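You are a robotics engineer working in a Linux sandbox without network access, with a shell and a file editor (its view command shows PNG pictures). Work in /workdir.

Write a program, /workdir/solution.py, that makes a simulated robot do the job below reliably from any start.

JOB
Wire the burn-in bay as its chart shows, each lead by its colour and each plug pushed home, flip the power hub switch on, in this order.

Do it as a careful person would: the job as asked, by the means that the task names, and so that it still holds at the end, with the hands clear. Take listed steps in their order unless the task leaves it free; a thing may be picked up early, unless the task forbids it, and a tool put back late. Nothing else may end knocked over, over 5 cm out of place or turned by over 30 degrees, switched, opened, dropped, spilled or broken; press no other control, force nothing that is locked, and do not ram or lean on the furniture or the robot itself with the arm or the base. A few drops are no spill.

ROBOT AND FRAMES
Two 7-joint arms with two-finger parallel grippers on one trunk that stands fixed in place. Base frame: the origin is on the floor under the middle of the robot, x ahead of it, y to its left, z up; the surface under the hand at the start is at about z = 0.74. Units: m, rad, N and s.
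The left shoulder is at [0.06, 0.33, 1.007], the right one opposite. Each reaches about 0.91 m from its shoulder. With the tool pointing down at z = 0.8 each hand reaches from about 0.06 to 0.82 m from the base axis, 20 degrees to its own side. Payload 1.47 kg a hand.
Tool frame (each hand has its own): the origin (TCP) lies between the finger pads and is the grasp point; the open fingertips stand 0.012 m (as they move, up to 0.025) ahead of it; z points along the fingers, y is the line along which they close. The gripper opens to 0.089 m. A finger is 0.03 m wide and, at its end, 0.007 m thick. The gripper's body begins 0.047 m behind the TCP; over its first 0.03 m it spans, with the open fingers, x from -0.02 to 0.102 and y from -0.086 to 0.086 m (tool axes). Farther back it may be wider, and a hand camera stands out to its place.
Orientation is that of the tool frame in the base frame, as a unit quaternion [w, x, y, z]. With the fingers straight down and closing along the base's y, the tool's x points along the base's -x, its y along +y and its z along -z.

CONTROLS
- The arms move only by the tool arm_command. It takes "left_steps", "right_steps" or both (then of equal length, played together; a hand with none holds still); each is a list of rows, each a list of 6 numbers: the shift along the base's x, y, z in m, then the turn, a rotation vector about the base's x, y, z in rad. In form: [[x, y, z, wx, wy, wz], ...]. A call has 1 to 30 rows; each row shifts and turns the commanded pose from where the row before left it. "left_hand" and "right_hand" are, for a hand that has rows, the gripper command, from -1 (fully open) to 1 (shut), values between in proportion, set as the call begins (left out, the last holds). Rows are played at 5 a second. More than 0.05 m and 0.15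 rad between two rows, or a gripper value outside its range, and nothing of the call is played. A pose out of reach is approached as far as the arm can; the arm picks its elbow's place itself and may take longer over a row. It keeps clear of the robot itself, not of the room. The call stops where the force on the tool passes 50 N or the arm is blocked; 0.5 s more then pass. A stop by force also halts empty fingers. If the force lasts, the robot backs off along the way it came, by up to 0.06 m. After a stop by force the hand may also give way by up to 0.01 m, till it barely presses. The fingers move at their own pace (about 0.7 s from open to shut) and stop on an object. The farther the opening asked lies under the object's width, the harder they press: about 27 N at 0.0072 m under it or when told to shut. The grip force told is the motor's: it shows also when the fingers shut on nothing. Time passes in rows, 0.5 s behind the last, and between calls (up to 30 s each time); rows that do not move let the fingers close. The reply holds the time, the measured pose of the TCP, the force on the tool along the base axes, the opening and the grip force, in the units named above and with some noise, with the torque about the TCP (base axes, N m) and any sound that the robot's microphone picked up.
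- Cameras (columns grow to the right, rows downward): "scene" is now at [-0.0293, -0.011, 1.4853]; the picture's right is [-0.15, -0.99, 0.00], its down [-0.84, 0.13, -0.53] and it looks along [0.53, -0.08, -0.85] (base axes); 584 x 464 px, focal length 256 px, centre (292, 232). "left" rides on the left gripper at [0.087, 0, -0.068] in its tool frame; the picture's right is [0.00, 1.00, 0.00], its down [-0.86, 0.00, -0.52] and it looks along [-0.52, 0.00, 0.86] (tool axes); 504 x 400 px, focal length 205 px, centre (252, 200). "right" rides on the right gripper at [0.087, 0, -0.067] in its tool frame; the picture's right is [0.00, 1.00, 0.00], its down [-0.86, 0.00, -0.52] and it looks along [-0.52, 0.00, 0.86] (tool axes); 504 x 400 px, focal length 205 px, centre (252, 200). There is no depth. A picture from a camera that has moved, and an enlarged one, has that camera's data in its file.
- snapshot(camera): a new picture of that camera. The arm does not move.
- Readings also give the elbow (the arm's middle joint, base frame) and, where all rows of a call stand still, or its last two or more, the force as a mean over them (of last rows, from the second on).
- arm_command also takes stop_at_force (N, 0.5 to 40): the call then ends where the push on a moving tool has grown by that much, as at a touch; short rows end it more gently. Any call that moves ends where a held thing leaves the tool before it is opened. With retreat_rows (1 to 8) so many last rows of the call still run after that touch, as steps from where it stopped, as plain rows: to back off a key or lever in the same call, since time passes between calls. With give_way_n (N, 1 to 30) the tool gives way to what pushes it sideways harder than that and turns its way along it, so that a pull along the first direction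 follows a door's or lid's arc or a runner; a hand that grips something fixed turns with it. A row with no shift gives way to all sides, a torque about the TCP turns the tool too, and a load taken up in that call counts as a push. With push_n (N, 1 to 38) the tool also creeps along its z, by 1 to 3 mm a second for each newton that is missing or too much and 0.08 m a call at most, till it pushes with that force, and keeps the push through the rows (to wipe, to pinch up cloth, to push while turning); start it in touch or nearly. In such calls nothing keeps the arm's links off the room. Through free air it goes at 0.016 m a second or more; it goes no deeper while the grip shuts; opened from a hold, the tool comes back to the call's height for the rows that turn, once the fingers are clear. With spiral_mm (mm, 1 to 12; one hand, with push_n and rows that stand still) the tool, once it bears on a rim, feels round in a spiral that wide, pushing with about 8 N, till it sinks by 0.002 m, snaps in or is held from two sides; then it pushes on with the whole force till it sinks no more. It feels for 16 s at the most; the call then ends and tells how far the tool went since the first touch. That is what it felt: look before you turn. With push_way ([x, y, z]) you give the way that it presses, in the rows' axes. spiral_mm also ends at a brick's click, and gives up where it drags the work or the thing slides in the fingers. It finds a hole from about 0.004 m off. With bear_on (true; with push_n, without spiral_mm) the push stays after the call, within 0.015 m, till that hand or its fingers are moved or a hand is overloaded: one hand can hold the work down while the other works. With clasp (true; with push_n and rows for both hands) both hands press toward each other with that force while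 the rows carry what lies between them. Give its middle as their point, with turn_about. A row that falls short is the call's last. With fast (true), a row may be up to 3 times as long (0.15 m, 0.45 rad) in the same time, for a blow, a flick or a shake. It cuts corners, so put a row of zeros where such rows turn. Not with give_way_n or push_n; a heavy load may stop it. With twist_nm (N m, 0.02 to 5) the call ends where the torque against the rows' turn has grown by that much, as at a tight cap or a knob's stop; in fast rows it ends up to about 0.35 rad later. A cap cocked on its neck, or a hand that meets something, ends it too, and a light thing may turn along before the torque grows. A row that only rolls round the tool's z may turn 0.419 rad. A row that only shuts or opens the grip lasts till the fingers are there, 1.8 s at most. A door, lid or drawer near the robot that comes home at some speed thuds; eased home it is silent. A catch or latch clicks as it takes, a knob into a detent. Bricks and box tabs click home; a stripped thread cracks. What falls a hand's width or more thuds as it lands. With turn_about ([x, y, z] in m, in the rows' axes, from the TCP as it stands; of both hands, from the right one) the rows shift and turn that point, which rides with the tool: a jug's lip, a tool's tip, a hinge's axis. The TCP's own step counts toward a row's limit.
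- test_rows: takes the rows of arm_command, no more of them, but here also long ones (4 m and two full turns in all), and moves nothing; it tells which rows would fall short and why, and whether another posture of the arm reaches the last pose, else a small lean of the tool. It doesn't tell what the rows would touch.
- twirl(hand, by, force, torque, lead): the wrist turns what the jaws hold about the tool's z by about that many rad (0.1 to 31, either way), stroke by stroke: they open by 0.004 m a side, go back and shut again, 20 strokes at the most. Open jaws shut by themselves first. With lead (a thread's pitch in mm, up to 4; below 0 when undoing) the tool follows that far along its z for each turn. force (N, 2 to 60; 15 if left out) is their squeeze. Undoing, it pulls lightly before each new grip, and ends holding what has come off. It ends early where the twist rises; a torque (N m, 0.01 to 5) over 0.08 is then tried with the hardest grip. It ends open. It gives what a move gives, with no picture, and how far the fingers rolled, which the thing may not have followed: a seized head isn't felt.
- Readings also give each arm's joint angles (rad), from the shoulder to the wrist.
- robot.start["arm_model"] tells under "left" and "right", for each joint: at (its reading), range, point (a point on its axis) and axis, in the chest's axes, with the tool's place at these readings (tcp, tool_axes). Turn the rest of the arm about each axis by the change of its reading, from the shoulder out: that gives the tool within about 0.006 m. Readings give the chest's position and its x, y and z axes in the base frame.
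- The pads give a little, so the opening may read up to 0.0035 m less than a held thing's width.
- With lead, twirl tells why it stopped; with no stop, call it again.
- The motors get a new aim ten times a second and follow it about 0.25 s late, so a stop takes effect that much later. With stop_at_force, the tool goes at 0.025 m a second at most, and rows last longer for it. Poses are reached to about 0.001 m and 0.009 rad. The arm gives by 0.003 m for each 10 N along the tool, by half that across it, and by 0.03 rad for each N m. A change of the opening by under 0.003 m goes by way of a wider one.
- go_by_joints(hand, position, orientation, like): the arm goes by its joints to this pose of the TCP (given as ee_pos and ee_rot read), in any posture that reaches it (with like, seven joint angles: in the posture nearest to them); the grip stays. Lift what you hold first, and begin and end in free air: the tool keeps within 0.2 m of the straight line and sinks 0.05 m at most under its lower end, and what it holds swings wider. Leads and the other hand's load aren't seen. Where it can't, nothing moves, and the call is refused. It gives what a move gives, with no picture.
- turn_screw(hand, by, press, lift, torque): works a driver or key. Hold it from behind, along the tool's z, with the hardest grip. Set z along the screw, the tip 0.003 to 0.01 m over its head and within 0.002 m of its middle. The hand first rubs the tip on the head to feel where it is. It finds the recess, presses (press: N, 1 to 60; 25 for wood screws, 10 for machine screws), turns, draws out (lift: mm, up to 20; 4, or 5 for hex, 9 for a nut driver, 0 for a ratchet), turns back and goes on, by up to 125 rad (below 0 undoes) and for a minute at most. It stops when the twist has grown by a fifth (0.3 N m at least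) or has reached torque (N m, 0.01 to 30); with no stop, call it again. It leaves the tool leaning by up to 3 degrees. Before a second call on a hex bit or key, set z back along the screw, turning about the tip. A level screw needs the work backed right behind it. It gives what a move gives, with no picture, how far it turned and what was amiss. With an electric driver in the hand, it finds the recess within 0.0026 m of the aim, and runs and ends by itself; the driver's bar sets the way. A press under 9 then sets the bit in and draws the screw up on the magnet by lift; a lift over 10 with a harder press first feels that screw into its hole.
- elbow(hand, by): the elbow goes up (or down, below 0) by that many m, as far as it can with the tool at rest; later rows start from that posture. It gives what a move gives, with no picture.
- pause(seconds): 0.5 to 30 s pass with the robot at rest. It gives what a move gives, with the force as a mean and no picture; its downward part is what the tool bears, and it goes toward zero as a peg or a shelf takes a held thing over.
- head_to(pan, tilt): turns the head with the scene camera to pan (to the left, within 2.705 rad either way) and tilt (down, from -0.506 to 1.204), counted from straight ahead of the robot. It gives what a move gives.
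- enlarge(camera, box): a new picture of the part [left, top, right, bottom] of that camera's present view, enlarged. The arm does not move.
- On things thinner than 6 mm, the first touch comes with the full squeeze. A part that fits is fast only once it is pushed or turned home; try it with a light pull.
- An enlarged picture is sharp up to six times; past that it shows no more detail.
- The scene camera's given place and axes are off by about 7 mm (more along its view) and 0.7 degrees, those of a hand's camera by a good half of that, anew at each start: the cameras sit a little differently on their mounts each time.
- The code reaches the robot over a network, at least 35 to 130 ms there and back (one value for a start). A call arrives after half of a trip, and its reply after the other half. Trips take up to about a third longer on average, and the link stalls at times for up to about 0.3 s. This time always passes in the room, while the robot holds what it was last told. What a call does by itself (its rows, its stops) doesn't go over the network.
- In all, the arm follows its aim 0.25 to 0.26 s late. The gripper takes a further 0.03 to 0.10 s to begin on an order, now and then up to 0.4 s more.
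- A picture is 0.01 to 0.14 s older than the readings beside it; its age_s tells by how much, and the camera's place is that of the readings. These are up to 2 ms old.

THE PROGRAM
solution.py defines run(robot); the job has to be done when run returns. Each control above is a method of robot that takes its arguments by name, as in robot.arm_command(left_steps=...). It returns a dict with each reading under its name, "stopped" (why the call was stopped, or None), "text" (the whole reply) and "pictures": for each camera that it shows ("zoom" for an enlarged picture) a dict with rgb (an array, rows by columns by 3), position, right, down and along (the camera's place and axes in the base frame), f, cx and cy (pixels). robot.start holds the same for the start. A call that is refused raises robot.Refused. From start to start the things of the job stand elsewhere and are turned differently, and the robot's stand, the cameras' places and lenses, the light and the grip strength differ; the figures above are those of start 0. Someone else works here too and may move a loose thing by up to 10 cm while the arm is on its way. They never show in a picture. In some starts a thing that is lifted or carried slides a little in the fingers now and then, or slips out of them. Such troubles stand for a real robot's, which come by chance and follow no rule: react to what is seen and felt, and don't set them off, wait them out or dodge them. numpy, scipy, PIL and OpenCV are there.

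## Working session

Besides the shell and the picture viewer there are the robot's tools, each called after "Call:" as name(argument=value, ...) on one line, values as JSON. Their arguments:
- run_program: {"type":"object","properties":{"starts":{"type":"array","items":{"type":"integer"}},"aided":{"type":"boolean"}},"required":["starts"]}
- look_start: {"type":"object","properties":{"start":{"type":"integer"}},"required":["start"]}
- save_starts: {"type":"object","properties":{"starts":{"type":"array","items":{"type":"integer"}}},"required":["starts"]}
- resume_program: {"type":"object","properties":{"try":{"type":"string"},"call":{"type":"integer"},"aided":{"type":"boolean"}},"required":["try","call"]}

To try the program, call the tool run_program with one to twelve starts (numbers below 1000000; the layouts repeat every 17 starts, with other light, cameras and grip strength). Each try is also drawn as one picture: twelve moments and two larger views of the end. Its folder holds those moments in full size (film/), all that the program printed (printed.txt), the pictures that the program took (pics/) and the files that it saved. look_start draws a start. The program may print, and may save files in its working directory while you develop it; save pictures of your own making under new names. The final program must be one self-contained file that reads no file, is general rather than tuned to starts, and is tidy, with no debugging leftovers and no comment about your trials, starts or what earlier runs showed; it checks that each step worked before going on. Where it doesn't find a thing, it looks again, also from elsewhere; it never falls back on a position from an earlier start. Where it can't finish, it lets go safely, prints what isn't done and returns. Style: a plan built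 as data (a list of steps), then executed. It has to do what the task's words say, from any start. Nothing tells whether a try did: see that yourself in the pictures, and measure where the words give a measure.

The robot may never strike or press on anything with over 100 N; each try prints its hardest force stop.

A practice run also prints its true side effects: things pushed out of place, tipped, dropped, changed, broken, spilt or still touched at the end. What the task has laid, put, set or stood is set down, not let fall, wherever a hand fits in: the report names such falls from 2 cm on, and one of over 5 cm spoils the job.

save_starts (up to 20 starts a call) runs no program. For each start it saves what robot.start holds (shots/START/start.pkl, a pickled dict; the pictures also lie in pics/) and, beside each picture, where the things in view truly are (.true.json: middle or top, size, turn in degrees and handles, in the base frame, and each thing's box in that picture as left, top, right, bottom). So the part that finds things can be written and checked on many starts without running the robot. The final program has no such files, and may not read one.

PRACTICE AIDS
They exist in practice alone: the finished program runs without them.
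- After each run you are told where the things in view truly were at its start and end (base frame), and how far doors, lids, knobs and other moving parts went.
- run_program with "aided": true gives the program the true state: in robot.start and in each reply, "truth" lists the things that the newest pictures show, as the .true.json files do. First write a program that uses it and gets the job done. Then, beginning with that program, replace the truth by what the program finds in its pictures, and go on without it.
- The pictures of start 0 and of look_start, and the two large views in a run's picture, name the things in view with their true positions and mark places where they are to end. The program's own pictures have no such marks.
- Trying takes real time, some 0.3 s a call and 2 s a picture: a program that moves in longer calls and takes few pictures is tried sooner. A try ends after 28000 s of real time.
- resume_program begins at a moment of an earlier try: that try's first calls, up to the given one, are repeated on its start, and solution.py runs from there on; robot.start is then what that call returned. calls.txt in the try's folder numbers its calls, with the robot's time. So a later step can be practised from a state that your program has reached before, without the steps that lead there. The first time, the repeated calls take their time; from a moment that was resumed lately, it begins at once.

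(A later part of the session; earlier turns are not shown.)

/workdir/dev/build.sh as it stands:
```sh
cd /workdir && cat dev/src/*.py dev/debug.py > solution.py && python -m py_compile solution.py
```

```bash
cd /workdir && cat dev/src/d_job.py | sed -n 420,600p; cat dev/debug.py
```

```text
            if goal:
                break
        else:
            raise Trouble("the cable offers no hold")
        arm, start = pinch.arm, pinch.frame
        trace("lay", pinch.length, self.bay.into(start.origin), np.degrees(start.yaw), arm.side, self.bay.into(goal.origin), np.degrees(goal.yaw))
        self.pinch_cable(colour, pinch)
        toward = start.into(np.mean([plug.origin for plug in carried], 0)) * [1, 1, 0]
        height, yaw = PINCH_HEIGHT + 0.9 * pinch.length, arm.angles[0] + wrap(goal.yaw - start.yaw)
        route = [(self.over(arm.place, height), arm.angles[0])]
        route += [(self.over(goal.out(ahead * toward), PINCH_HEIGHT + share * pinch.length), yaw)
                  for ahead, share in ((0.45, 0.9), (0.15, 0.5), (0.0, 0.05))]
        for place, yaw in route:
            arm.move(place, [yaw, 0, 0], step=0.01, stop_at_force=SNAG_FORCE)
            trace("  at", self.bay.into(arm.hand.origin), arm.read("elbow"), self.rig.snapshot("scene") and "")

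    # ------------------------------------------------------------------------ wiring a lead

    def cable_length(self, colour):
        first, second = self.wiring[colour]
        return abs(first.along - second.along) + LEAD_SLACK

    def rivals(self, colour):
        """The wired leads whose sockets lie among this lead's, so that it must cross over them."""
        low, high = sorted(socket.along for socket in self.wiring[colour])
        return [other for other in set(self.seated.values()) - {colour}
                if min(s.along for s in self.wiring[other]) < high and max(s.along for s in self.wiring[other]) > low]

    def plug_in(self, colour, sockets, bench, plugs):
        """Seats one more plug of a lead, or else makes one easier to get at."""
        shape, middle = SHAPES[sockets[0].kind], self.cable_length(colour) / 2 + BODY + BOOT
        plug, socket, arm = self.choose(bench, plugs, sockets, shape)
        both = [plug] + [twin for _, twin in plugs if twin is not plug][:len(sockets) - 1]
        setbacks = self.setbacks_at(plug.origin)
        self.setbacks.append(plug.origin)
        trace(colour, len(plugs), self.bay.into(plug.origin), np.degrees(plug.yaw), socket.name, arm.side, setbacks)
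        if len(both) == 2 and not self.lifts[colour] and bench.meets(colour, self.rivals(colour)):
            self.lifts[colour] += 1
            return self.lay_afresh(bench, colour, both, sockets, middle)
        if setbacks % 3 != 2 and self.can_fetch(arm, plug, socket, shape.width):
            close, seen = self.look_closely(arm, colour, shape, plug)
            grip = self.plan_grip(close, shape, seen)
            covered = close.covers(list(set(HUES) - {colour}), colour, shape, seen, 0.0)
            threaded = close.covers(self.rivals(colour), colour, shape, seen, 0.07)
            trace("seen", seen.origin, np.degrees(seen.yaw), grip and np.array(grip), covered, threaded)
            if (covered or threaded) and self.lifts[colour] < 3:
                self.lifts[colour] += 1
                return self.lay_afresh(bench, colour, both, sockets, middle if threaded else 0.1)
            if grip and self.can_fetch(arm, seen, socket, grip[0]):
                return self.fetch(arm, colour, shape, seen, socket, grip)
        return self.lay_afresh(bench, colour, both, sockets, 0.06)

    def wire(self, colour):
        self.setbacks, self.lifts[colour] = [], 0
        for _ in range(TRIES):
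            empty = [socket for socket in self.wiring[colour] if socket not in self.seated]
            bench, plugs = self.find_plugs(colour, SHAPES[empty[0].kind]) if empty else (None, [])
            if not plugs:
                return
            try:
                self.plug_in(colour, empty, bench, plugs)
            except Trouble as trouble:
                print(f"{colour} lead: {trouble}")
            for arm in self.arms:
                self.put_down(arm)

    def stick_out(self, socket):
        """How far a plug is short of home in a socket; None if it is not in it."""
        home = self.bay @ Frame(socket_place(socket), np.eye(3))
        picture = self.rig.close_up("scene", home.out(box_corners((-0.05, 0.01), (-0.03, 0.03), [0])))
        seen, filled = fit_plug(picture, self.seated[socket], SHAPES[socket.kind], home,
                                (0.004, 0.001, 0.0002, 0.03, 0.02))
        trace("check", socket.name, home.into(seen.origin) * 1000, filled)
        return -home.into(seen.origin)[0] if filled > 0.6 else None

    def press_in(self, socket, short):
        """Takes hold of a plug that has come partly out and pushes it home again."""
        shape, way = SHAPES[socket.kind], self.bay.axes[:, 0]
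        grip = self.bay.out([-GRIP_BACK - short, socket.along, GRIP_HEIGHT - shape.height / 2])
        arm = min(self.arms, key=lambda arm: np.linalg.norm(grip - arm.shoulder))
        self.hover(arm, grip, self.bay.yaw, shape.width + 0.009)
        if arm.move(grip, step=0.004, stop_at_force=4):
            arm.move(gap=0.0, rest=4)
            arm.shift(way * (short + 0.008), step=0.001, stop_at_force=18)
        self.release(arm, shape)
        self.clear_hands()

    def check_wiring(self):
        """Looks at every plug, and puts right those that are not home."""
        pressed = set()
        for repairs_left in (3, 2, 1, 0):
            self.clear_hands()
            gaps = {socket: self.stick_out(socket) for socket in self.seated}
            self.seated = {socket: self.seated[socket] for socket, gap in gaps.items() if gap is not None}
            loose = [socket for socket in self.seated if gaps[socket] > (0.002 if socket in pressed else 0.0012)]
            faulty = [colour for colour, ends in self.wiring.items()
                      if any(socket in loose or socket not in self.seated for socket in ends)]
            if not faulty:
                return
            if repairs_left:
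                for socket in loose:
                    self.press_in(socket, gaps[socket])
                    pressed.add(socket)
                for colour in faulty:
                    self.wire(colour)
        raise Trouble(f"not every plug is home ({', '.join(faulty)})")

    # --------------------------------------------------------------------------- the switch

    def knob_shift(self):
        """How far the red knob stands from OFF toward ON."""
        knob = Frame(self.bay.out(KNOB_OFF), self.bay.axes)
        picture = self.rig.close_up("scene", knob.out(box_corners((-0.03, 0.03), (-0.05, 0.04), [0])))
        ys = np.arange(-0.035, 0.02, 0.0005)
        red = picture.sample(plane_grid(knob, [0, 1, 0], [1, 0, 0], ys, np.arange(-0.015, 0.015, 0.0005)),
                             Colours(picture).lead("red")).sum(0)
        trace("knob", red.sum(), -red @ ys / red.sum())
        if red.sum() < 200:
            raise Trouble("the knob is not in sight")
        return -red @ ys / red.sum()

    def switch_on(self):
        arm, shift = self.rig.arms["right"], self.knob_shift()
        for force in (8, 15, 25):
            beside = KNOB_OFF + [0, (KNOB_THICKNESS + FINGER_WIDTH) / 2, FINGER_REACH - 0.004]
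            start = self.bay.out(beside + [0, 0.008 - shift, 0])
            self.hover(arm, start, self.bay.yaw - np.pi / 2, 0.0)
            if arm.move(start, step=0.004, stop_at_force=5):
                arm.move(self.bay.out(beside - [0, KNOB_TRAVEL + 0.003, 0]), step=0.002, stop_at_force=force)
                trace("switch", self.bay.into(arm.hand.origin) - beside, self.rig.sounds[-2:], arm.read("wrist_force"))
                arm.shift(self.bay.axes[:, 1] * 0.005)
            self.clear_hands()
            shift = self.knob_shift()
            if shift > KNOB_TRAVEL - 0.003:
                return
        raise Trouble("the knob does not go to ON")


Step = namedtuple("Step", "name action arguments")
PLAN = [
    Step("find the bay", Job.find_bay, ()),
    Step("read the chart", Job.read_wiring, ()),
    *[Step(f"calibrate the {side} camera", Job.calibrate, (side,)) for side in ("right", "left")],
    Step("feel the bench's height", Job.feel_bench, ()),
    *[Step(f"wire the {colour} lead", Job.wire, (colour,)) for colour in HUES],
    Step("check that every plug is home", Job.check_wiring, ()),
    Step("switch the power hub on", Job.switch_on, ()),
]


def run(robot):
    job = Job(robot)
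    for index, step in enumerate(PLAN):
        try:
            step.action(job, *step.arguments)
        except Trouble as trouble:
            print(f"Stopped: {trouble}. Not done: {'; '.join(s.name for s in PLAN[index:])}.")
            break
    else:
        print("The bay is wired and the power hub is on.")
    job.clear_hands()


import time as _time, builtins as _b
np.set_printoptions(precision=3, suppress=True, linewidth=200)
_T0=_time.time();_N=[0,0.0];_F=open('trace.txt','w')
def trace(*a):
    _b.print(f"[{_N[0]} {_time.time()-_T0:.0f}s]",*[round(float(x),4) if isinstance(x,(float,np.floating)) else x for x in a],file=_F,flush=True)
def print(*a):
    trace('PRINT',*a)
    if 'lead:' not in a[0]: _b.print(*a)
_call=Rig.call
def _c(self,control,**k):
    r=_call(self,control,**k);_N[0]+=1
    if r.get('stopped') and 'stop_at_force' not in k:
        if 'it sank' not in r['stopped']: trace('STOPPED',control,r['stopped'])
    elif r.get('stopped') and k['stop_at_force'] not in (6,): trace('stop',k['stop_at_force'],r['stopped'][:90])
    for l in r.get('text','').splitlines():
        if ('heard' in l and 'snap' not in l) or 'leant' in l or 'short' in l: trace('TEXT',l[:200])
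    if 'truth' in r and control in('enlarge',) and k['camera']!='scene':
        a=self.arms[k['camera']]
        for o in r['truth']:
            if o['name'].endswith('plug') and np.linalg.norm((np.array(o['centre'])-a.hand.origin)[:2])<0.02:
                tip={'p':.009,'y':.013,'g':.013}.get(o['name'][0],.01);y=np.radians(o['yaw']+90)
                sh=np.array(o['centre'])+heading(y)*(0.038-tip)/2
                trace('  true',o['name'],sh,round(np.degrees(wrap(y))),o['tilt'],'in hand',a.hand.into(sh)*1000)
    return r
Rig.call=_c
_fb=Job.feel_bench
def _f(self):
    _fb(self)
    trace('bay',np.r_[self.bay.origin,self.bay.yaw]*1000)
    for k,v in self.rig.errors.items(): trace('calib',k,v*1000)
PLAN=[s._replace(action=_f) if s.action is _fb else s for s in PLAN]
```

```bash
cd /workdir && cat dev/src/b_bay.py dev/src/c_see.py
```

```text
# ---------------------------------------------------------------------------------- colour

def is_warm(colour):
    """Whether wood and lamplight come near this lead's hue."""
    return HUES[colour] < 60


class Colours:
    """Hue, chroma and saturation of a picture, balanced on its greys."""

    def __init__(self, picture, distance=0.8):
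        self.glow = np.ones((2 * int(GLOW_REACH * picture.f / distance) + 3,) * 2)
        image = cv2.GaussianBlur(picture.rgb.astype(np.float32), (0, 0), 0.7)
        pixels = image[::4, ::4].reshape(-1, 3)
        top = pixels.max(1)
        greys = pixels[(top - pixels.min(1) < 0.3 * top) & (top > 50) & (top < 250)]
        if len(greys) > 200:
            image = image / np.median(greys / greys.mean(1, keepdims=True), 0)
        self.hue, self.saturation, self.value = cv2.split(cv2.cvtColor(image, cv2.COLOR_RGB2HSV))
        self.chroma = self.saturation * self.value

    def hue_distance(self, hue):
        return np.abs((self.hue - hue + 180) % 360 - 180)

    def blue(self):
        return (self.hue_distance(BLUE_HUE) < 18) & (self.saturation > 0.5) & (self.chroma > 25)

    def belongs(self, colour):
        """How surely each pixel's hue is that of this lead rather than of anything else."""
        others = [hue for name, hue in HUES.items() if name != colour] + [BLUE_HUE]
        own = self.hue_distance(HUES[colour])
        rival = np.min([self.hue_distance(hue) for hue in others], 0)
        return ramp(rival - own, -3, 3) * ramp(own, 32, 22)

    def lead(self, colour):
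        """How surely each pixel shows a lead: plain, in deep shade or under a sheen; not its glow."""
        gain = 1.0 if is_warm(colour) else 1.4
        belongs = self.belongs(colour)
        vivid = ramp(gain * self.saturation, 0.2, 0.36) * ramp(gain * self.chroma, 10, 24)
        strongest = cv2.dilate(self.chroma * vivid * belongs, self.glow)
        strength = self.chroma / (strongest + 1)
        plain = vivid * np.maximum(ramp(strength, 0.24, 0.4), ramp(self.saturation, 0.8, 0.92))
        sheen = ramp(strength, 0.45, 0.6) * ramp(gain * strongest, 28, 36) * ramp(self.saturation, 0.1, 0.16)
        return belongs * np.maximum(plain, sheen)


def blobs(mask, least):
    """The pixel coordinates of each connected part of a mask, the largest first."""
    count, labels, stats, _ = cv2.connectedComponentsWithStats(mask.astype(np.uint8))
    order = sorted(range(1, count), key=lambda i: -stats[i, cv2.CC_STAT_AREA])
    return [np.argwhere(labels == i)[:, ::-1] for i in order if stats[i, cv2.CC_STAT_AREA] >= least]


# --------------------------------------------------------------------------------- the bay

def plane_grid(frame, along_u, along_v, columns, rows):
    """A grid of points around a frame's origin, for looking at a plane square on."""
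    u, v = np.meshgrid(columns, rows)
    return frame.out(u[..., None] * np.array(along_u) + v[..., None] * np.array(along_v))


def socket_place(socket):
    return np.array([0.0, socket.along, 0.0])


def socket_outline(kind, scale):
    """Each pixel's distance from a socket's outline, and its offsets from the middle."""
    u, v = np.meshgrid(*[np.arange(-int(r / scale), int(r / scale) + 1) for r in (0.0105, 0.008)])
    a, b = SOCKET_HALF_SIZE[kind]
    if kind == "power":
        return np.hypot(u, v) * scale - a, u, v
    return np.maximum(np.abs(u) * scale - a, np.abs(v) * scale - b), u, v


def socket_scores(face, kind, scale):
    """The share of each patch's contrast that a socket's mouth and rim explain."""
    distance = socket_outline(kind, scale)[0]
    basis = np.stack([np.ones(distance.size), np.tanh(distance / 0.0007).ravel(),
                      np.exp(-(distance / 0.0008) ** 2).ravel()], 1)
    patterns = np.linalg.qr(basis)[0].T.reshape(3, *distance.shape).astype(np.float32)
    mean = cv2.blur(face, distance.shape[::-1])
    variance = np.maximum(cv2.blur(face * face, distance.shape[::-1]) - mean * mean, 0)
    explained = sum(cv2.filter2D(face, -1, pattern) ** 2 for pattern in patterns[1:])
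    return explained / distance.size / (variance + 4.0)


def front_view(picture, bay, middle, half_width, half_height, scale):
    """A grey picture of the devices' front plane and the points in space that it shows."""
    steps = [np.arange(-int(h / scale), int(h / scale) + 1) * scale for h in (half_width, half_height)]
    points = plane_grid(Frame(bay.out(middle), bay.axes), [0, -1, 0], [0, 0, -1], *steps)
    return picture.sample(points).astype(np.float32).mean(2), points


def match_socket_row(picture, bay, depths, sideways, upward):
    """Searches for the whole row of sockets; returns the bay as this picture shows it."""
    scale, middle, best = 0.0006, 0.11, (0.0, bay)
    reach = int(sideways / scale)
    for depth in depths:
        face, points = front_view(picture, bay, [depth, middle, 0], 0.3 + sideways, upward, scale)
        scores = {kind: ndimage.maximum_filter(socket_scores(face, kind, scale), 3) ** 2
                  for kind in SOCKET_HALF_SIZE}
        for slope in (-0.024, -0.012, 0.0, 0.012, 0.024):
            total = 0.0
            for socket in SOCKETS:
                column = face.shape[1] // 2 + int(round((middle - socket.along) / scale))
                window = scores[socket.kind][:, column - reach:column + reach + 1]
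                total = total + np.roll(window, int(round(slope * (socket.along - middle) / scale)), 0)
            row, column = np.unravel_index(np.argmax(total), total.shape)
            if total[row, column] > best[0]:
                origin = points[row, face.shape[1] // 2 - reach + column] - middle * bay.axes[:, 1]
                axes = bay.axes @ turn(roll=slope)
                origin = origin + middle * (bay.axes[:, 1] - axes[:, 1])
                best = (total[row, column], Frame(origin, axes))
    return best


def find_sockets(picture, bay, slack):
    """The pixel of each socket that is plainly seen near its expected place."""
    scale, found = 0.00025, []
    for socket in SOCKETS:
        face, points = front_view(picture, bay, socket_place(socket), 0.012 + slack, 0.01 + slack, scale)
        if not picture.shows(points[::len(points) - 1, ::points.shape[1] - 1], -6).all():
            continue
        scores = socket_scores(face, socket.kind, scale)[40:-40, 48:-48]
        row, column = np.unravel_index(np.argmax(scores), scores.shape)
        if scores[row, column] < 0.6:
            continue
        distance, u, v = socket_outline(socket.kind, scale)
        u, v, face = u[distance < 0.0018], v[distance < 0.0018], cv2.GaussianBlur(face, (0, 0), 1.0)

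        def lopsidedness(x):
            return (ndimage.map_coordinates(face, [x[1] + v, x[0] + u], order=1)
                    - ndimage.map_coordinates(face, [x[1] - v, x[0] - u], order=1) - x[2] * u - x[3] * v)

        x = least_squares(lopsidedness, [column + 48.0, row + 40.0, 0, 0], diff_step=1e-3).x
        place = points[0, 0] + x[0] * (points[0, 1] - points[0, 0]) + x[1] * (points[1, 0] - points[0, 0])
        found.append((socket_place(socket), picture.project(place)))
    return found


def bay_guesses(picture):
    """Rough frames of the bay, from every blue thing of the network switch's size."""
    level = BENCH_GUESS + SOCKET_HEIGHT
    for pixels in blobs(cv2.morphologyEx(picture_blue(picture), cv2.MORPH_CLOSE, np.ones((3, 3))), 150):
        points = picture.on_level(pixels, level)[:, :2]
        corners = cv2.boxPoints(cv2.minAreaRect(points.astype(np.float32)))
        sides = [corners[1] - corners[0], corners[2] - corners[1]]
        side = max(sides, key=lambda s: abs(s[1]))
        if 0.8 < np.linalg.norm(side) / BLUE_BOX["width"] < 1.3:
            axes = turn(np.arctan(-side[0] / side[1]))
            local = points @ axes[:2, :2]
            front = np.percentile(local[:, 0], 1) + 0.016
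            yield Frame(axes @ [front, np.median(local[:, 1]) - BLUE_BOX["along"], level], axes)


def picture_blue(picture):
    return Colours(picture).blue().astype(np.uint8)


def adjust(sightings, bay, errors, bench):
    """Fits the bay's place and the cameras' mount errors to the sighted sockets.

    The bench is given as its height and that height's spread.
    """
    cameras = sorted(errors)
    spread = np.array([0.006] * 3 + [0.012] * 3)

    def unpack(x):
        return Frame(x[:3], turn(x[3])), dict(zip(cameras, x[4:].reshape(-1, 6)))

    def misses(x):
        frame, fitted = unpack(x)
        for picture, found in sightings:
            places, pixels = map(np.array, zip(*found))
            view = picture.corrected(fitted[picture.camera])
            distance = np.linalg.norm(frame.out(places) - view.frame.origin, axis=1, keepdims=True)
            yield (view.project(frame.out(places)) - pixels) * distance / view.f

    def misfit(x):
        weights = [1e3 if picture.camera == "scene" else 5e3 for picture, _ in sightings]
        return np.concatenate([m.ravel() * w for m, w in zip(misses(x), weights)]
                              + [(x[4:].reshape(-1, 6) / spread).ravel() * 0.5,
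                                 [(x[2] - SOCKET_HEIGHT - bench[0]) / bench[1]]])

    start = np.r_[bay.origin, bay.yaw, np.concatenate([errors[name] for name in cameras])]
    rough = least_squares(misfit, start, x_scale=0.01).x
    x = least_squares(misfit, rough, x_scale=0.01, loss="soft_l1").x
    return (*unpack(x), [np.median(np.linalg.norm(m, axis=1)) for m in misses(x)])


# ------------------------------------------------------------------------------- the chart

def panel_corners(pixels):
    """The lower left and lower right corner of a filled quadrilateral, and its height."""
    hull = cv2.convexHull(pixels.astype(np.float32))
    corners = cv2.approxPolyDP(hull, 0.04 * cv2.arcLength(hull, True), True)[:, 0]
    if len(corners) != 4:
        return None
    corners = corners[np.argsort(corners[:, 1])]
    left, right = sorted(corners[2:], key=lambda corner: corner[0])
    return left, right, corners[2:].mean(0) - corners[:2].mean(0)


def assign_crossings(crossings):
    """Matches the places where lines leave the drawn devices to the sockets above them.

    Places are in widths of the blue panel from its middle; the drawing is to scale.
    """
    places = np.array([place for place, _ in crossings])
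    drawn = np.array([BLUE_BOX["along"] - socket.along for socket in SOCKETS]) / CHART_PANEL_WIDTH
    fits = []
    for choice in combinations(range(len(SOCKETS)), len(crossings)):
        x, t = np.r_[drawn[list(choice)], -0.5, 0.5], np.r_[places, -0.5, 0.5]
        terms = np.stack([x, np.ones_like(x), x * t], 1)
        fits.append((np.abs(terms @ np.linalg.lstsq(terms, t, rcond=None)[0] - t).max(), choice))
    miss, choice = min(fits)
    wiring = {}
    for index, (_, colour) in zip(choice, crossings):
        wiring.setdefault(colour, []).append(SOCKETS[index])
    if miss < 0.06 and all(a.kind == b.kind for a, b in wiring.values()):
        return tuple((colour, tuple(wiring[colour])) for colour in HUES if colour in wiring)
    return None


def read_chart(picture):
    """Reads (colour, its two sockets) for each lead from the chart's drawing, or None."""
    colours = Colours(picture)
    lines = {colour: colours.lead(colour) for colour in HUES}
    for pixels in blobs(colours.blue(), 600)[:4]:
        panel = panel_corners(pixels)
        if panel is None:
            continue
        left, right, down = panel
        places, votes = np.arange(-2.4, 3.0, 0.004), []
        for below, slope in product((0.08, 0.12, 0.16), (-0.02, 0.0, 0.02)):
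            scan = ((left + right) / 2 + np.outer(places, right - left)
                    + np.outer(below + slope * places, down))
            crossings = []
            for colour, line in lines.items():
                labels, count = ndimage.label(ndimage.map_coordinates(line, scan.T[::-1], order=1) > 0.5)
                runs = [places[labels == i + 1] for i in range(count)]
                crossings += [(run.mean(), colour) for run in runs if 0.02 < np.ptp(run) < 0.15]
            if sorted(colour for _, colour in crossings) == sorted(2 * list(HUES)):
                votes.append(assign_crossings(sorted(crossings)))
        votes = Counter(vote for vote in votes if vote).most_common(1)
        if votes and votes[0][1] >= 3:
            return votes[0][0]
    return None


# ----------------------------------------------------------------------- a plug's outline

def ring(x, half_width, half_height, rounding):
    """Points around a cross-section with rounded corners."""
    angles = np.arange(16) * np.pi / 8 + np.pi / 16
    y = np.sign(np.cos(angles)) * (half_width - rounding) + 1.015 * rounding * np.cos(angles)
    z = np.sign(np.sin(angles)) * (half_height - rounding) + 1.015 * rounding * np.sin(angles)
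    return np.stack([np.full(16, x), y, z], 1)


def plug_parts(shape):
    """The corner points of a plug's body, boot and metal tip, each a convex solid."""
    a, b, c, d = shape.width / 2, shape.height / 2, shape.tip_width / 2, shape.tip_height / 2
    if shape.round:
        body = [ring(x, r, r, r) for x, r in ((0, a - 0.0005), (-0.0005, a), (0.002 - BODY, a),
                                              (-BODY, a - 0.002))]
    else:
        body = [ring(x, a - e, b - e, 0.0012 - e)
                for x, e in ((0, 0.0008), (-0.0008, 0), (0.0008 - BODY, 0), (-BODY, 0.0008))]
    boot = [ring(x, r, r, r) for x, r in ((-BODY, 0.0035), (-BODY - BOOT, 0.0024))]
    tip = [ring(x, c, d, d if shape.round else 0.0002) for x in (0, shape.tip - 0.002)]
    return [np.concatenate(part) for part in (body, boot, tip)]


def outside_by(pixels, corners):
    """How far each pixel lies outside the convex hull of some corners (below 0: inside)."""
    hull = corners[cv2.convexHull(corners.astype(np.float32), returnPoints=False)[:, 0]]
    edges = np.roll(hull, -1, 0) - hull
    normals = edges[:, ::-1] * [1, -1] / (np.linalg.norm(edges, axis=1, keepdims=True) + 1e-9)
    return (pixels @ normals.T - np.sum(hull * normals, 1)).max(1)


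def coverage(colours, colour):
    """How much of each pixel shows a lead's colour, whatever the shading."""
    chroma = colours.chroma * colours.belongs(colour)
    nearby = cv2.dilate(cv2.blur(chroma, (3, 3)), np.ones((5, 5)))
    return ramp(chroma / (nearby + 1), 0.2, 0.8) * cv2.dilate(colours.lead(colour), np.ones((3, 3)))


def fit_plug(picture, colour, shape, guess, spreads, hidden=()):
    """Fits the outline of a plug's body to its colour in a picture, from coarse to fine.

    The spreads (x, y, z, yaw, pitch) tell how far it may be from the guessed frame. Returns
    the frame and the share of the outline that the colour fills. Left out are the hidden
    boxes, other leads, the boot, and the metal tip, which mirrors the colour.
    """
    distance = picture.frame.into(guess.origin)[2]
    parts, colours, per_metre = plug_parts(shape), Colours(picture, distance), picture.f / distance
    cover = coverage(colours, colour)
    spreads, pivot = np.r_[spreads, 0.15], np.array([-GRIP_BACK, 0, 0])
    foreign = np.max([colours.lead(other) for other in HUES if other != colour], 0) * (colours.chroma > 50)
    usable = 1 - cv2.dilate(cv2.morphologyEx(foreign, cv2.MORPH_OPEN, np.ones((5, 5))), np.ones((3, 3)))
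    for corners in hidden:
        picture.blank(usable, corners)
    tip_in_front = guess.into(picture.frame.origin)[0] > 0

    def frame_at(x):
        axes = turn(x[3], x[4])
        return guess @ Frame(x[:3] + pivot - axes @ pivot, axes)

    def outside(x, pixels, part):
        return outside_by(pixels, picture.project(frame_at(x).out(part * [1, 1 + x[5], 1]))) / per_metre

    x = np.zeros(6)
    for softness in (0.002, 0.001, 0.0005, 0.0003):
        blur = max(0.3, 0.4 * softness * per_metre)
        corners = picture.project(frame_at(x).out(parts[0]))
        margin, stride = 4 * softness * per_metre + 3, max(1, int(blur * 1.5))
        low = np.clip(corners.min(0) - margin, 0, picture.size).astype(int)
        high = np.clip(corners.max(0) + margin, 0, picture.size).astype(int)
        pixels = np.mgrid[low[0]:high[0]:stride, low[1]:high[1]:stride].reshape(2, -1).T
        body, boot, tip = [outside(x, pixels, part) for part in parts]
        pixels = pixels[(body < 3 * softness + 1 / per_metre) & (boot > 0.0003)
                        & ((tip > 0.0003) | ~tip_in_front) & (usable[pixels[:, 1], pixels[:, 0]] > 0.5)]
        if len(pixels) < 30:
            return guess, 0.0
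        values = cv2.GaussianBlur(cover, (0, 0), blur)[pixels[:, 1], pixels[:, 0]]

        def misfit(scaled):
            edge = outside(scaled * spreads, pixels, parts[0]) / np.hypot(0.5 * softness, 1 / per_metre)
            return np.r_[(0.5 - 0.5 * np.tanh(edge) - values) * 40 / np.sqrt(len(pixels)), scaled]

        x = least_squares(misfit, x / spreads + 1e-2, diff_step=1e-3, max_nfev=12, ftol=1e-4).x * spreads
    inside = outside(x, pixels, parts[0]) < -softness
    plain = inside.sum() * stride ** 2 > 0.15 * BODY * shape.width * per_metre ** 2 and x[5] > -0.2
    return frame_at(x), values[inside].mean() if plain else 0.0


# ------------------------------------------------------------------- the leads on the bench

def box_corners(x, y, z):
    return np.array(list(product(x, y, z)), float)


def seated_solid(socket):
    return (-BODY - BOOT, 0.0), (socket.along - 0.011, socket.along + 0.011), (-0.008, 0.008)


@lru_cache(maxsize=None)
def plug_pattern(yaw):
    """Weights, at 1 mm a cell, for a plug seen from above: body filled, tip bare, cable behind."""
    u, v = np.meshgrid(np.arange(-32, 33), np.arange(-32, 33))
    x, y = u * np.cos(yaw) + v * np.sin(yaw), np.abs(v * np.cos(yaw) - u * np.sin(yaw))
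    zones = [((np.abs(x) < 13) & (y < 5.5), 1.0), ((x > 17) & (x < 25) & (y < 5), -0.5),
             ((x < -16) & (x > -30) & (y < 1.6), 0.25), ((np.abs(x) < 13) & (y > 10) & (y < 13), -0.15),
             ((x < -18) & (x > -26) & (y > 5) & (y < 8), -0.2)]
    return sum(zone * weight / zone.sum() for zone, weight in zones).astype(np.float32)


class BenchMap:
    """What one picture shows of the leads, as seen from straight above at 1 mm a cell."""

    CELL = 0.001

    def __init__(self, picture, bay, seated):
        self.picture, self.bay = picture, bay
        self.level = bay.origin[2] - SOCKET_HEIGHT
        self.frame = Frame(bay.out([BENCH_X[0], BENCH_Y[0], 0.005 - SOCKET_HEIGHT]), bay.axes)
        points = plane_grid(self.frame, [1, 0, 0], [0, 1, 0],
                            *[np.arange(0, high - low, self.CELL) for low, high in (BENCH_X, BENCH_Y)])
        colours = Colours(picture, 1.1 * (picture.frame.origin[2] - self.level))
        open_bench = np.ones(picture.rgb.shape[:2], np.float32)
        for solid in [DEVICES] + [seated_solid(socket) for socket in seated]:
            picture.blank(open_bench, bay.out(box_corners(*solid)))
        bench_value = np.median(colours.value[(colours.saturation < 0.25) & (colours.value > 40)])
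        not_wood = open_bench * ramp(cv2.dilate(colours.value, np.ones((3, 3))) / bench_value, 0.5, 0.62)
        picture.blank(not_wood, bay.out(box_corners(*BOARD)))
        self.masks = {colour: picture.sample(points, colours.lead(colour)
                                             * (not_wood if is_warm(colour) else open_bench))
                      for colour in HUES}
        self.any = np.max(list(self.masks.values()), 0)

    def values(self, layer, points):
        cells = self.frame.into(points)[..., :2] / self.CELL
        return ndimage.map_coordinates(layer, [cells[..., 1], cells[..., 0]], order=1)

    def area(self, layer, frame, xs, ys):
        """The area of a layer within a rectangle of some frame, in square mm."""
        points = plane_grid(frame, [1, 0, 0], [0, 1, 0], np.arange(*xs, self.CELL), np.arange(*ys, self.CELL))
        return float(self.values(layer, points).sum())

    def under_fingers(self, grip, width, opening):
        """The area of leads on which the fingers would land when taking a thing this wide."""
        inner, outer = max(opening / 2 - 0.001, width / 2 + 0.002), opening / 2 + FINGER_THICKNESS + 0.001
        return sum(self.area(self.any, grip, (-FINGER_WIDTH / 2 - 0.002, FINGER_WIDTH / 2 + 0.002), ys)
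                   for ys in ((inner, outer), (-outer, -inner)))

    def others(self, colour):
        return np.max([mask for name, mask in self.masks.items() if name != colour], 0)

    def meets(self, colour, others):
        """Whether a lead touches any of these others."""
        own = cv2.dilate(cv2.morphologyEx(self.masks[colour], cv2.MORPH_OPEN, np.ones((2, 2))), np.ones((7, 7)))
        return any(np.sum((own > 0.6) & (self.masks[other] > 0.6)) > 12 for other in others)

    def covers(self, others, colour, shape, plug, length):
        """Whether one of these other leads lies over a plug, or over this much of its cable."""
        points = np.r_[plug.out(np.outer(np.arange(shape.tip / 2, -BODY - BOOT, -TRACE_STEP), [1, 0, 0])),
                       self.trace(colour, plug)[:int(length / TRACE_STEP)]]
        points = np.linspace(points[:-1], points[1:], 4, endpoint=False).reshape(-1, 3)
        bare = self.values(cv2.dilate(self.masks[colour], np.ones((2, 2))), points) < 0.3
        return any(np.sum(bare & (self.values(self.masks[other], points) > 0.7)) >= 2 for other in others)

    def plugs(self, colour, shape):
        """The score and the frame of what may be loose plugs of one colour, the plainest first."""
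        mask = self.masks[colour]
        bridged = cv2.morphologyEx(mask, cv2.MORPH_CLOSE, np.ones((9, 9))) * cv2.dilate(self.others(colour), np.ones((3, 3)))
        mask = np.maximum(mask, bridged)
        candidates = []
        for cells in blobs(cv2.blur(mask, (11, 11)) > 0.62, 25):
            candidates += self.best_plugs(mask, cells)
        found = []
        for score, cell, yaw in sorted(candidates, key=lambda candidate: -candidate[0]):
            axes = self.frame.axes @ turn(yaw)
            middle = self.frame.out(np.r_[cell * self.CELL, shape.height / 2 - 0.005])
            offsets = [np.abs(other.into(middle)[:2] + [BODY / 2, 0]) for _, other in found]
            if score > PLUG_SCORE and all(dx > 0.03 or dy > 0.009 for dx, dy in offsets):
                found.append((score, Frame(middle + axes[:, 0] * BODY / 2, axes)))
        return found

    @staticmethod
    def best_plugs(mask, cells):
        """The score, cell and yaw of the best matches of a plug around some cells."""
        low = cells.min(0) - 4
        high = cells.max(0) + 5
        patch = np.pad(mask, 40)[low[1] + 8:high[1] + 72, low[0] + 8:high[0] + 72]
        yaws = np.arange(72) * np.pi / 36
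        scores = [cv2.matchTemplate(patch, plug_pattern(yaw), cv2.TM_CCORR) for yaw in yaws]
        best, which = np.max(scores, 0), np.argmax(scores, 0)
        peaks = np.argwhere(best == ndimage.maximum_filter(best, 7))
        return [(best[row, column], low + [column, row], yaws[which[row, column]]) for row, column in peaks]

    def trace(self, colour, plug):
        """Follows a cable from its plug's boot; returns points on it, a step apart."""
        point, yaw = plug.out([-BODY - BOOT, 0, 0]), plug.yaw + np.pi
        point[2] = self.level + CABLE / 2
        layer = cv2.GaussianBlur(np.maximum(self.masks[colour], 0.4 * self.any), (0, 0), 1.2)
        bends, reach = np.linspace(-0.7, 0.7, 29), np.arange(0.003, 0.0131, 0.002)
        points, lost = [], 0
        while len(points) < 200 and lost < 5:
            ways = np.array([heading(yaw + bend) for bend in bends])
            support = self.values(layer, point + ways[:, None] * reach[:, None]).mean(1)
            best = np.argmax(support - 0.25 * bends ** 2)
            yaw, point = yaw + bends[best], point + TRACE_STEP * ways[best]
            lost = 0 if self.values(self.any, point[None])[0] > 0.3 else lost + 1
            points.append(point)
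        return np.array(points[:len(points) - lost]).reshape(-1, 3)
```

```bash
cd /workdir && sh dev/build.sh && cat dev/log.sh
```

```text
# log.sh RUN [grep -v pattern]
f=$(ls runs/$1/trace.txt runs/$1/*/trace.txt 2>/dev/null | head -1)
grep -v "${2:-ZZZ}" $f | sed -e 's/stopped in row \([0-9]*\) ([a-z]* hand): /r\1 /; s/; the commanded pose is now the measured one//; s/the force on the tool changed by as much as was asked.*/force/; s/  */ /g; s/np.float64//; s/array//; s/\[ /[/g; s/^\[\([0-9]*\) [0-9]*s\]/\1/; s/\(\.[0-9]\)[0-9][0-9][0-9] \([a-z]\)/\1 \2/g' | cut -c1-150
```

Call:
run_program(starts=[1,2,4,7,9,14], aided=true)

```text
start 1: the program ran to its end; ended at 642 s after 302 calls; force stops 0; side effects: none; picture: runs/010_start1/film.png
truly, at the start (base frame, m): purple usb lead middle [0.462, 0.147, 0.742]; purple plug middle [0.461, 0.05, 0.744], turned -168.0 degrees; purple plug middle [0.5, 0.059, 0.744], turned -168.0 degrees; yellow network lead middle [0.372, -0.003, 0.743]; yellow plug middle [0.353, -0.119, 0.746], turned -179.0 degrees; yellow plug middle [0.393, -0.118, 0.746], turned -179.0 degrees; green network lead middle [0.44, -0.333, 0.743]; green plug middle [0.442, -0.186, 0.746], turned -6.0 degrees; green plug middle [0.48, -0.191, 0.746], turned -8.0 degrees; red power lead middle [0.351, 0.092, 0.744]; red plug middle [0.295, -0.035, 0.746], turned 165.0 degrees; red plug middle [0.336, -0.039, 0.747], turned 162.0 degrees; orange power lead middle [0.396, -0.331, 0.744]; orange plug middle [0.358, -0.216, 0.746], turned 10.0 degrees; orange plug middle [0.391, -0.222, 0.746], turned 15.0 degrees; power hub switch middle [0.647, -0.172, 0.813], slid to 0.0 (shut 0.0, open 0.016)
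truly, at the end (base frame, m): purple usb lead middle [0.488, 0.182, 0.767]; purple plug middle [0.58, 0.151, 0.779], turned -90.0 degrees; purple plug middle [0.58, 0.212, 0.779], turned -90.0 degrees; yellow network lead middle [0.469, 0.069, 0.761]; yellow plug middle [0.582, 0.022, 0.778], turned -90.0 degrees; yellow plug middle [0.582, 0.114, 0.778], turned -90.0 degrees; green network lead middle [0.451, -0.185, 0.757]; green plug middle [0.582, -0.05, 0.778], turned -89.0 degrees; green plug middle [0.582, -0.314, 0.778], turned -90.0 degrees; red power lead middle [0.457, -0.032, 0.76]; red plug middle [0.581, -0.142, 0.779], turned -90.0 degrees; red plug middle [0.581, 0.077, 0.778], turned -90.0 degrees; orange power lead middle [0.471, -0.281, 0.763]; orange plug middle [0.58, -0.218, 0.779], turned -90.0 degrees; orange plug middle [0.58, -0.351, 0.779], turned -92.0 degrees; power hub switch middle [0.647, -0.188, 0.813], slid to 0.016 (shut 0.0, open 0.016)
truly, parts that move: power hub switch slides from 0 (shut) to 16 (open) mm: 0 at the start, 0 to 16 on the way, 16 at the end
The bay is wired and the power hub is on.

start 2: the program ran to its end; ended at 1036 s after 499 calls; force stops 0; side effects: none; picture: runs/010_start2/film.png
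truly, at the start (base frame, m): purple usb lead middle [0.476, 0.026, 0.742]; purple plug middle [0.448, -0.066, 0.744], turned 175.0 degrees; purple plug middle [0.487, -0.069, 0.744], turned 175.0 degrees; yellow network lead middle [0.332, 0.056, 0.744]; yellow plug middle [0.347, -0.06, 0.746], turned -163.0 degrees; yellow plug middle [0.386, -0.049, 0.746], turned -163.0 degrees; green network lead middle [0.402, -0.369, 0.743]; green plug middle [0.436, -0.225, 0.746], turned -21.0 degrees; green plug middle [0.473, -0.24, 0.746], turned -21.0 degrees; red power lead middle [0.295, 0.11, 0.743]; red plug middle [0.258, -0.021, 0.746], turned 173.0 degrees; red plug middle [0.29, -0.024, 0.746], turned 173.0 degrees; orange power lead middle [0.306, -0.307, 0.743]; orange plug middle [0.26, -0.2, 0.746], turned 13.0 degrees; orange plug middle [0.299, -0.191, 0.746], turned 13.0 degrees; power hub switch middle [0.597, -0.222, 0.813], slid to 0.0 (shut 0.0, open 0.016)
truly, at the end (base frame, m): purple usb lead middle [0.438, 0.132, 0.764]; purple plug middle [0.53, 0.101, 0.778], turned -90.0 degrees; purple plug middle [0.53, 0.162, 0.778], turned -90.0 degrees; yellow network lead middle [0.418, 0.017, 0.761]; yellow plug middle [0.532, -0.028, 0.778], turned -90.0 degrees; yellow plug middle [0.532, 0.064, 0.778], turned -90.0 degrees; green network lead middle [0.402, -0.233, 0.755]; green plug middle [0.533, -0.1, 0.778], turned -90.0 degrees; green plug middle [0.532, -0.364, 0.778], turned -91.0 degrees; red power lead middle [0.409, -0.071, 0.758]; red plug middle [0.531, -0.192, 0.779], turned -93.0 degrees; red plug middle [0.531, 0.027, 0.778], turned -90.0 degrees; orange power lead middle [0.518, -0.362, 0.838]; orange plug middle [0.53,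 -0.401, 0.778], turned 75.0 degrees; orange plug middle [0.531, -0.268, 0.778], turned 90.0 degrees; power hub switch middle [0.597, -0.238, 0.813], slid to 0.016 (shut 0.0, open 0.016)
truly, parts that move: power hub switch slides from 0 (shut) to 16 (open) mm: 0 at the start, 0 to 16 on the way, 16 at the end
The bay is wired and the power hub is on.

start 4: the program ran to its end; ended at 687 s after 340 calls; force stops 0; side effects: none; picture: runs/010_start4/film.png
truly, at the start (base frame, m): purple usb lead middle [0.513, 0.146, 0.743]; purple plug middle [0.471, 0.066, 0.744], turned 153.0 degrees; purple plug middle [0.507, 0.048, 0.744], turned 153.0 degrees; yellow network lead middle [0.397, 0.099, 0.743]; yellow plug middle [0.35, -0.009, 0.746], turned 167.0 degrees; yellow plug middle [0.389, -0.019, 0.746], turned 167.0 degrees; green network lead middle [0.409, -0.234, 0.743]; green plug middle [0.421, -0.1, 0.746], turned 11.0 degrees; green plug middle [0.46, -0.092, 0.746], turned 12.0 degrees; red power lead middle [0.237, 0.072, 0.743]; red plug middle [0.242, -0.063, 0.746], turned -170.0 degrees; red plug middle [0.281, -0.056, 0.746], turned -170.0 degrees; orange power lead middle [0.406, -0.328, 0.743]; orange plug middle [0.402, -0.212, 0.746], turned -8.0 degrees; orange plug middle [0.442, -0.218, 0.746], turned -8.0 degrees; power hub switch middle [0.597, -0.172, 0.813], slid to 0.0 (shut 0.0, open 0.016)
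truly, at the end (base frame, m): purple usb lead middle [0.449, 0.188, 0.764]; purple plug middle [0.53, 0.212, 0.779], turned -91.0 degrees; purple plug middle [0.53, 0.151, 0.779], turned -90.0 degrees; yellow network lead middle [0.419, 0.069, 0.761]; yellow plug middle [0.532, 0.022, 0.778], turned -90.0 degrees; yellow plug middle [0.532, 0.114, 0.778], turned -90.0 degrees; green network lead middle [0.407, -0.164, 0.757]; green plug middle [0.532, -0.05, 0.779], turned -90.0 degrees; green plug middle [0.532, -0.314, 0.778], turned -90.0 degrees; red power lead middle [0.407, -0.031, 0.759]; red plug middle [0.531, -0.142, 0.778], turned -89.0 degrees; red plug middle [0.531, 0.077, 0.778], turned -90.0 degrees; orange power lead middle [0.463, -0.293, 0.831]; orange plug middle [0.531, -0.351, 0.778], turned 90.0 degrees; orange plug middle [0.531, -0.218, 0.778], turned 90.0 degrees; power hub switch middle [0.597, -0.188, 0.813], slid to 0.016 (shut 0.0, open 0.016)
truly, parts that move: power hub switch slides from 0 (shut) to 16 (open) mm: 0 at the start, 0 to 16 on the way, 16 at the end
The bay is wired and the power hub is on.

start 7: the program ran to its end; ended at 722 s after 351 calls; force stops 0; side effects: none; picture: runs/010_start7/film.png
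truly, at the start (base frame, m): purple usb lead middle [0.489, -0.002, 0.743]; purple plug middle [0.487, -0.082, 0.744], turned 168.0 degrees; purple plug middle [0.527, -0.091, 0.744], turned 168.0 degrees; yellow network lead middle [0.439, 0.066, 0.743]; yellow plug middle [0.41, -0.048, 0.746], turned 175.0 degrees; yellow plug middle [0.45, -0.051, 0.746], turned 175.0 degrees; green network lead middle [0.425, -0.313, 0.743]; green plug middle [0.494, -0.182, 0.746], turned -35.0 degrees; green plug middle [0.526, -0.206, 0.746], turned -35.0 degrees; red power lead middle [0.307, 0.096, 0.743]; red plug middle [0.254, -0.029, 0.746], turned 165.0 degrees; red plug middle [0.293, -0.039, 0.746], turned 165.0 degrees; orange power lead middle [0.262, -0.296, 0.743]; orange plug middle [0.296, -0.186, 0.746], turned -27.0 degrees; orange plug middle [0.332, -0.204, 0.746], turned -27.0 degrees; power hub switch middle [0.597, -0.172, 0.813], slid to 0.0 (shut 0.0, open 0.016)
truly, at the end (base frame, m): purple usb lead middle [0.454, 0.183, 0.763]; purple plug middle [0.53, 0.212, 0.778], turned -90.0 degrees; purple plug middle [0.53, 0.151, 0.779], turned -90.0 degrees; yellow network lead middle [0.431, 0.105, 0.761]; yellow plug middle [0.532, 0.022, 0.779], turned -90.0 degrees; yellow plug middle [0.532, 0.114, 0.778], turned -90.0 degrees; green network lead middle [0.402, -0.183, 0.755]; green plug middle [0.532, -0.05, 0.778], turned -89.0 degrees; green plug middle [0.532, -0.314, 0.778], turned -90.0 degrees; red power lead middle [0.407, -0.031, 0.76]; red plug middle [0.531, -0.142, 0.779], turned -90.0 degrees; red plug middle [0.53, 0.077, 0.779], turned -90.0 degrees; orange power lead middle [0.48, -0.295, 0.768]; orange plug middle [0.531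, -0.218, 0.778], turned -90.0 degrees; orange plug middle [0.53, -0.351, 0.779], turned -90.0 degrees; power hub switch middle [0.597, -0.188, 0.813], slid to 0.016 (shut 0.0, open 0.016)
truly, parts that move: power hub switch slides from 0 (shut) to 16 (open) mm: 0 at the start, 0 to 16 on the way, 16 at the end
The bay is wired and the power hub is on.

start 9: the program ran to its end; ended at 1127 s after 527 calls; force stops 0; side effects: none; picture: runs/010_start9/film.png
truly, at the start (base frame, m): purple usb lead middle [0.529, 0.117, 0.742]; purple plug middle [0.542, 0.022, 0.744], turned -160.0 degrees; purple plug middle [0.58, 0.035, 0.744], turned -160.0 degrees; yellow network lead middle [0.387, 0.002, 0.743]; yellow plug middle [0.377, -0.115, 0.746], turned -175.0 degrees; yellow plug middle [0.417, -0.113, 0.746], turned -175.0 degrees; green network lead middle [0.562, -0.213, 0.743]; green plug middle [0.575, -0.066, 0.746], turned -13.0 degrees; green plug middle [0.614, -0.074, 0.746], turned -13.0 degrees; red power lead middle [0.347, 0.13, 0.743]; red plug middle [0.33, -0.004, 0.746], turned -179.0 degrees; red plug middle [0.37, -0.004, 0.746], turned -179.0 degrees; orange power lead middle [0.408, -0.316, 0.743]; orange plug middle [0.348, -0.216, 0.746], turned 21.0 degrees; orange plug middle [0.386, -0.202, 0.746], turned 21.0 degrees; power hub switch middle [0.697, -0.222, 0.813], slid to 0.0 (shut 0.0, open 0.016)
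truly, at the end (base frame, m): purple usb lead middle [0.538, 0.132, 0.763]; purple plug middle [0.63, 0.101, 0.778], turned -90.0 degrees; purple plug middle [0.63, 0.162, 0.778], turned -90.0 degrees; yellow network lead middle [0.519, 0.017, 0.76]; yellow plug middle [0.632, -0.028, 0.778], turned -90.0 degrees; yellow plug middle [0.632, 0.064, 0.778], turned -90.0 degrees; green network lead middle [0.589, -0.264, 0.763]; green plug middle [0.632, -0.364, 0.778], turned -90.0 degrees; green plug middle [0.632, -0.1, 0.779], turned -90.0 degrees; red power lead middle [0.536, -0.101, 0.762]; red plug middle [0.63, 0.027, 0.778], turned -91.0 degrees; red plug middle [0.631, -0.192, 0.778], turned 71.0 degrees; orange power lead middle [0.521, -0.331, 0.762]; orange plug middle [0.631, -0.268, 0.779], turned -90.0 degrees; orange plug middle [0.63, -0.401, 0.779], turned -92.0 degrees; power hub switch middle [0.697, -0.238, 0.813], slid to 0.016 (shut 0.0, open 0.016)
truly, parts that move: power hub switch slides from 0 (shut) to 16 (open) mm: 0 at the start, 0 to 16 on the way, 16 at the end
The bay is wired and the power hub is on.

start 14: the program ran to its end; ended at 698 s after 336 calls; force stops 0; side effects: none; picture: runs/010_start14/film.png
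truly, at the start (base frame, m): purple usb lead middle [0.505, 0.095, 0.742]; purple plug middle [0.491, -0.001, 0.744], turned -177.0 degrees; purple plug middle [0.531, 0.002, 0.744], turned -177.0 degrees; yellow network lead middle [0.409, 0.08, 0.743]; yellow plug middle [0.411, -0.037, 0.746], turned -169.0 degrees; yellow plug middle [0.451, -0.03, 0.746], turned -169.0 degrees; green network lead middle [0.384, -0.327, 0.742]; green plug middle [0.364, -0.179, 0.746], turned -20.0 degrees; green plug middle [0.401, -0.193, 0.746], turned -20.0 degrees; red power lead middle [0.255, 0.157, 0.743]; red plug middle [0.232, 0.023, 0.746], turned 179.0 degrees; red plug middle [0.272, 0.022, 0.746], turned 179.0 degrees; orange power lead middle [0.329, -0.374, 0.743]; orange plug middle [0.281, -0.268, 0.746], turned 14.0 degrees; orange plug middle [0.32, -0.258, 0.746], turned 14.0 degrees; power hub switch middle [0.597, -0.172, 0.813], slid to 0.0 (shut 0.0, open 0.016)
truly, at the end (base frame, m): purple usb lead middle [0.446, 0.185, 0.764]; purple plug middle [0.53, 0.212, 0.778], turned -90.0 degrees; purple plug middle [0.53, 0.151, 0.779], turned -90.0 degrees; yellow network lead middle [0.419, 0.07, 0.76]; yellow plug middle [0.533, 0.022, 0.778], turned -90.0 degrees; yellow plug middle [0.532, 0.114, 0.778], turned -90.0 degrees; green network lead middle [0.404, -0.195, 0.757]; green plug middle [0.532, -0.05, 0.778], turned -90.0 degrees; green plug middle [0.532, -0.314, 0.778], turned -90.0 degrees; red power lead middle [0.407, -0.031, 0.76]; red plug middle [0.53, -0.142, 0.779], turned -90.0 degrees; red plug middle [0.53, 0.077, 0.779], turned -90.0 degrees; orange power lead middle [0.422, -0.284, 0.762]; orange plug middle [0.531, -0.218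, 0.779], turned -90.0 degrees; orange plug middle [0.531, -0.351, 0.779], turned -90.0 degrees; power hub switch middle [0.597, -0.188, 0.813], slid to 0.016 (shut 0.0, open 0.016)
truly, parts that move: power hub switch slides from 0 (shut) to 16 (open) mm: 0 at the start, 0 to 16 on the way, 16 at the end
The bay is wired and the power hub is on.
```

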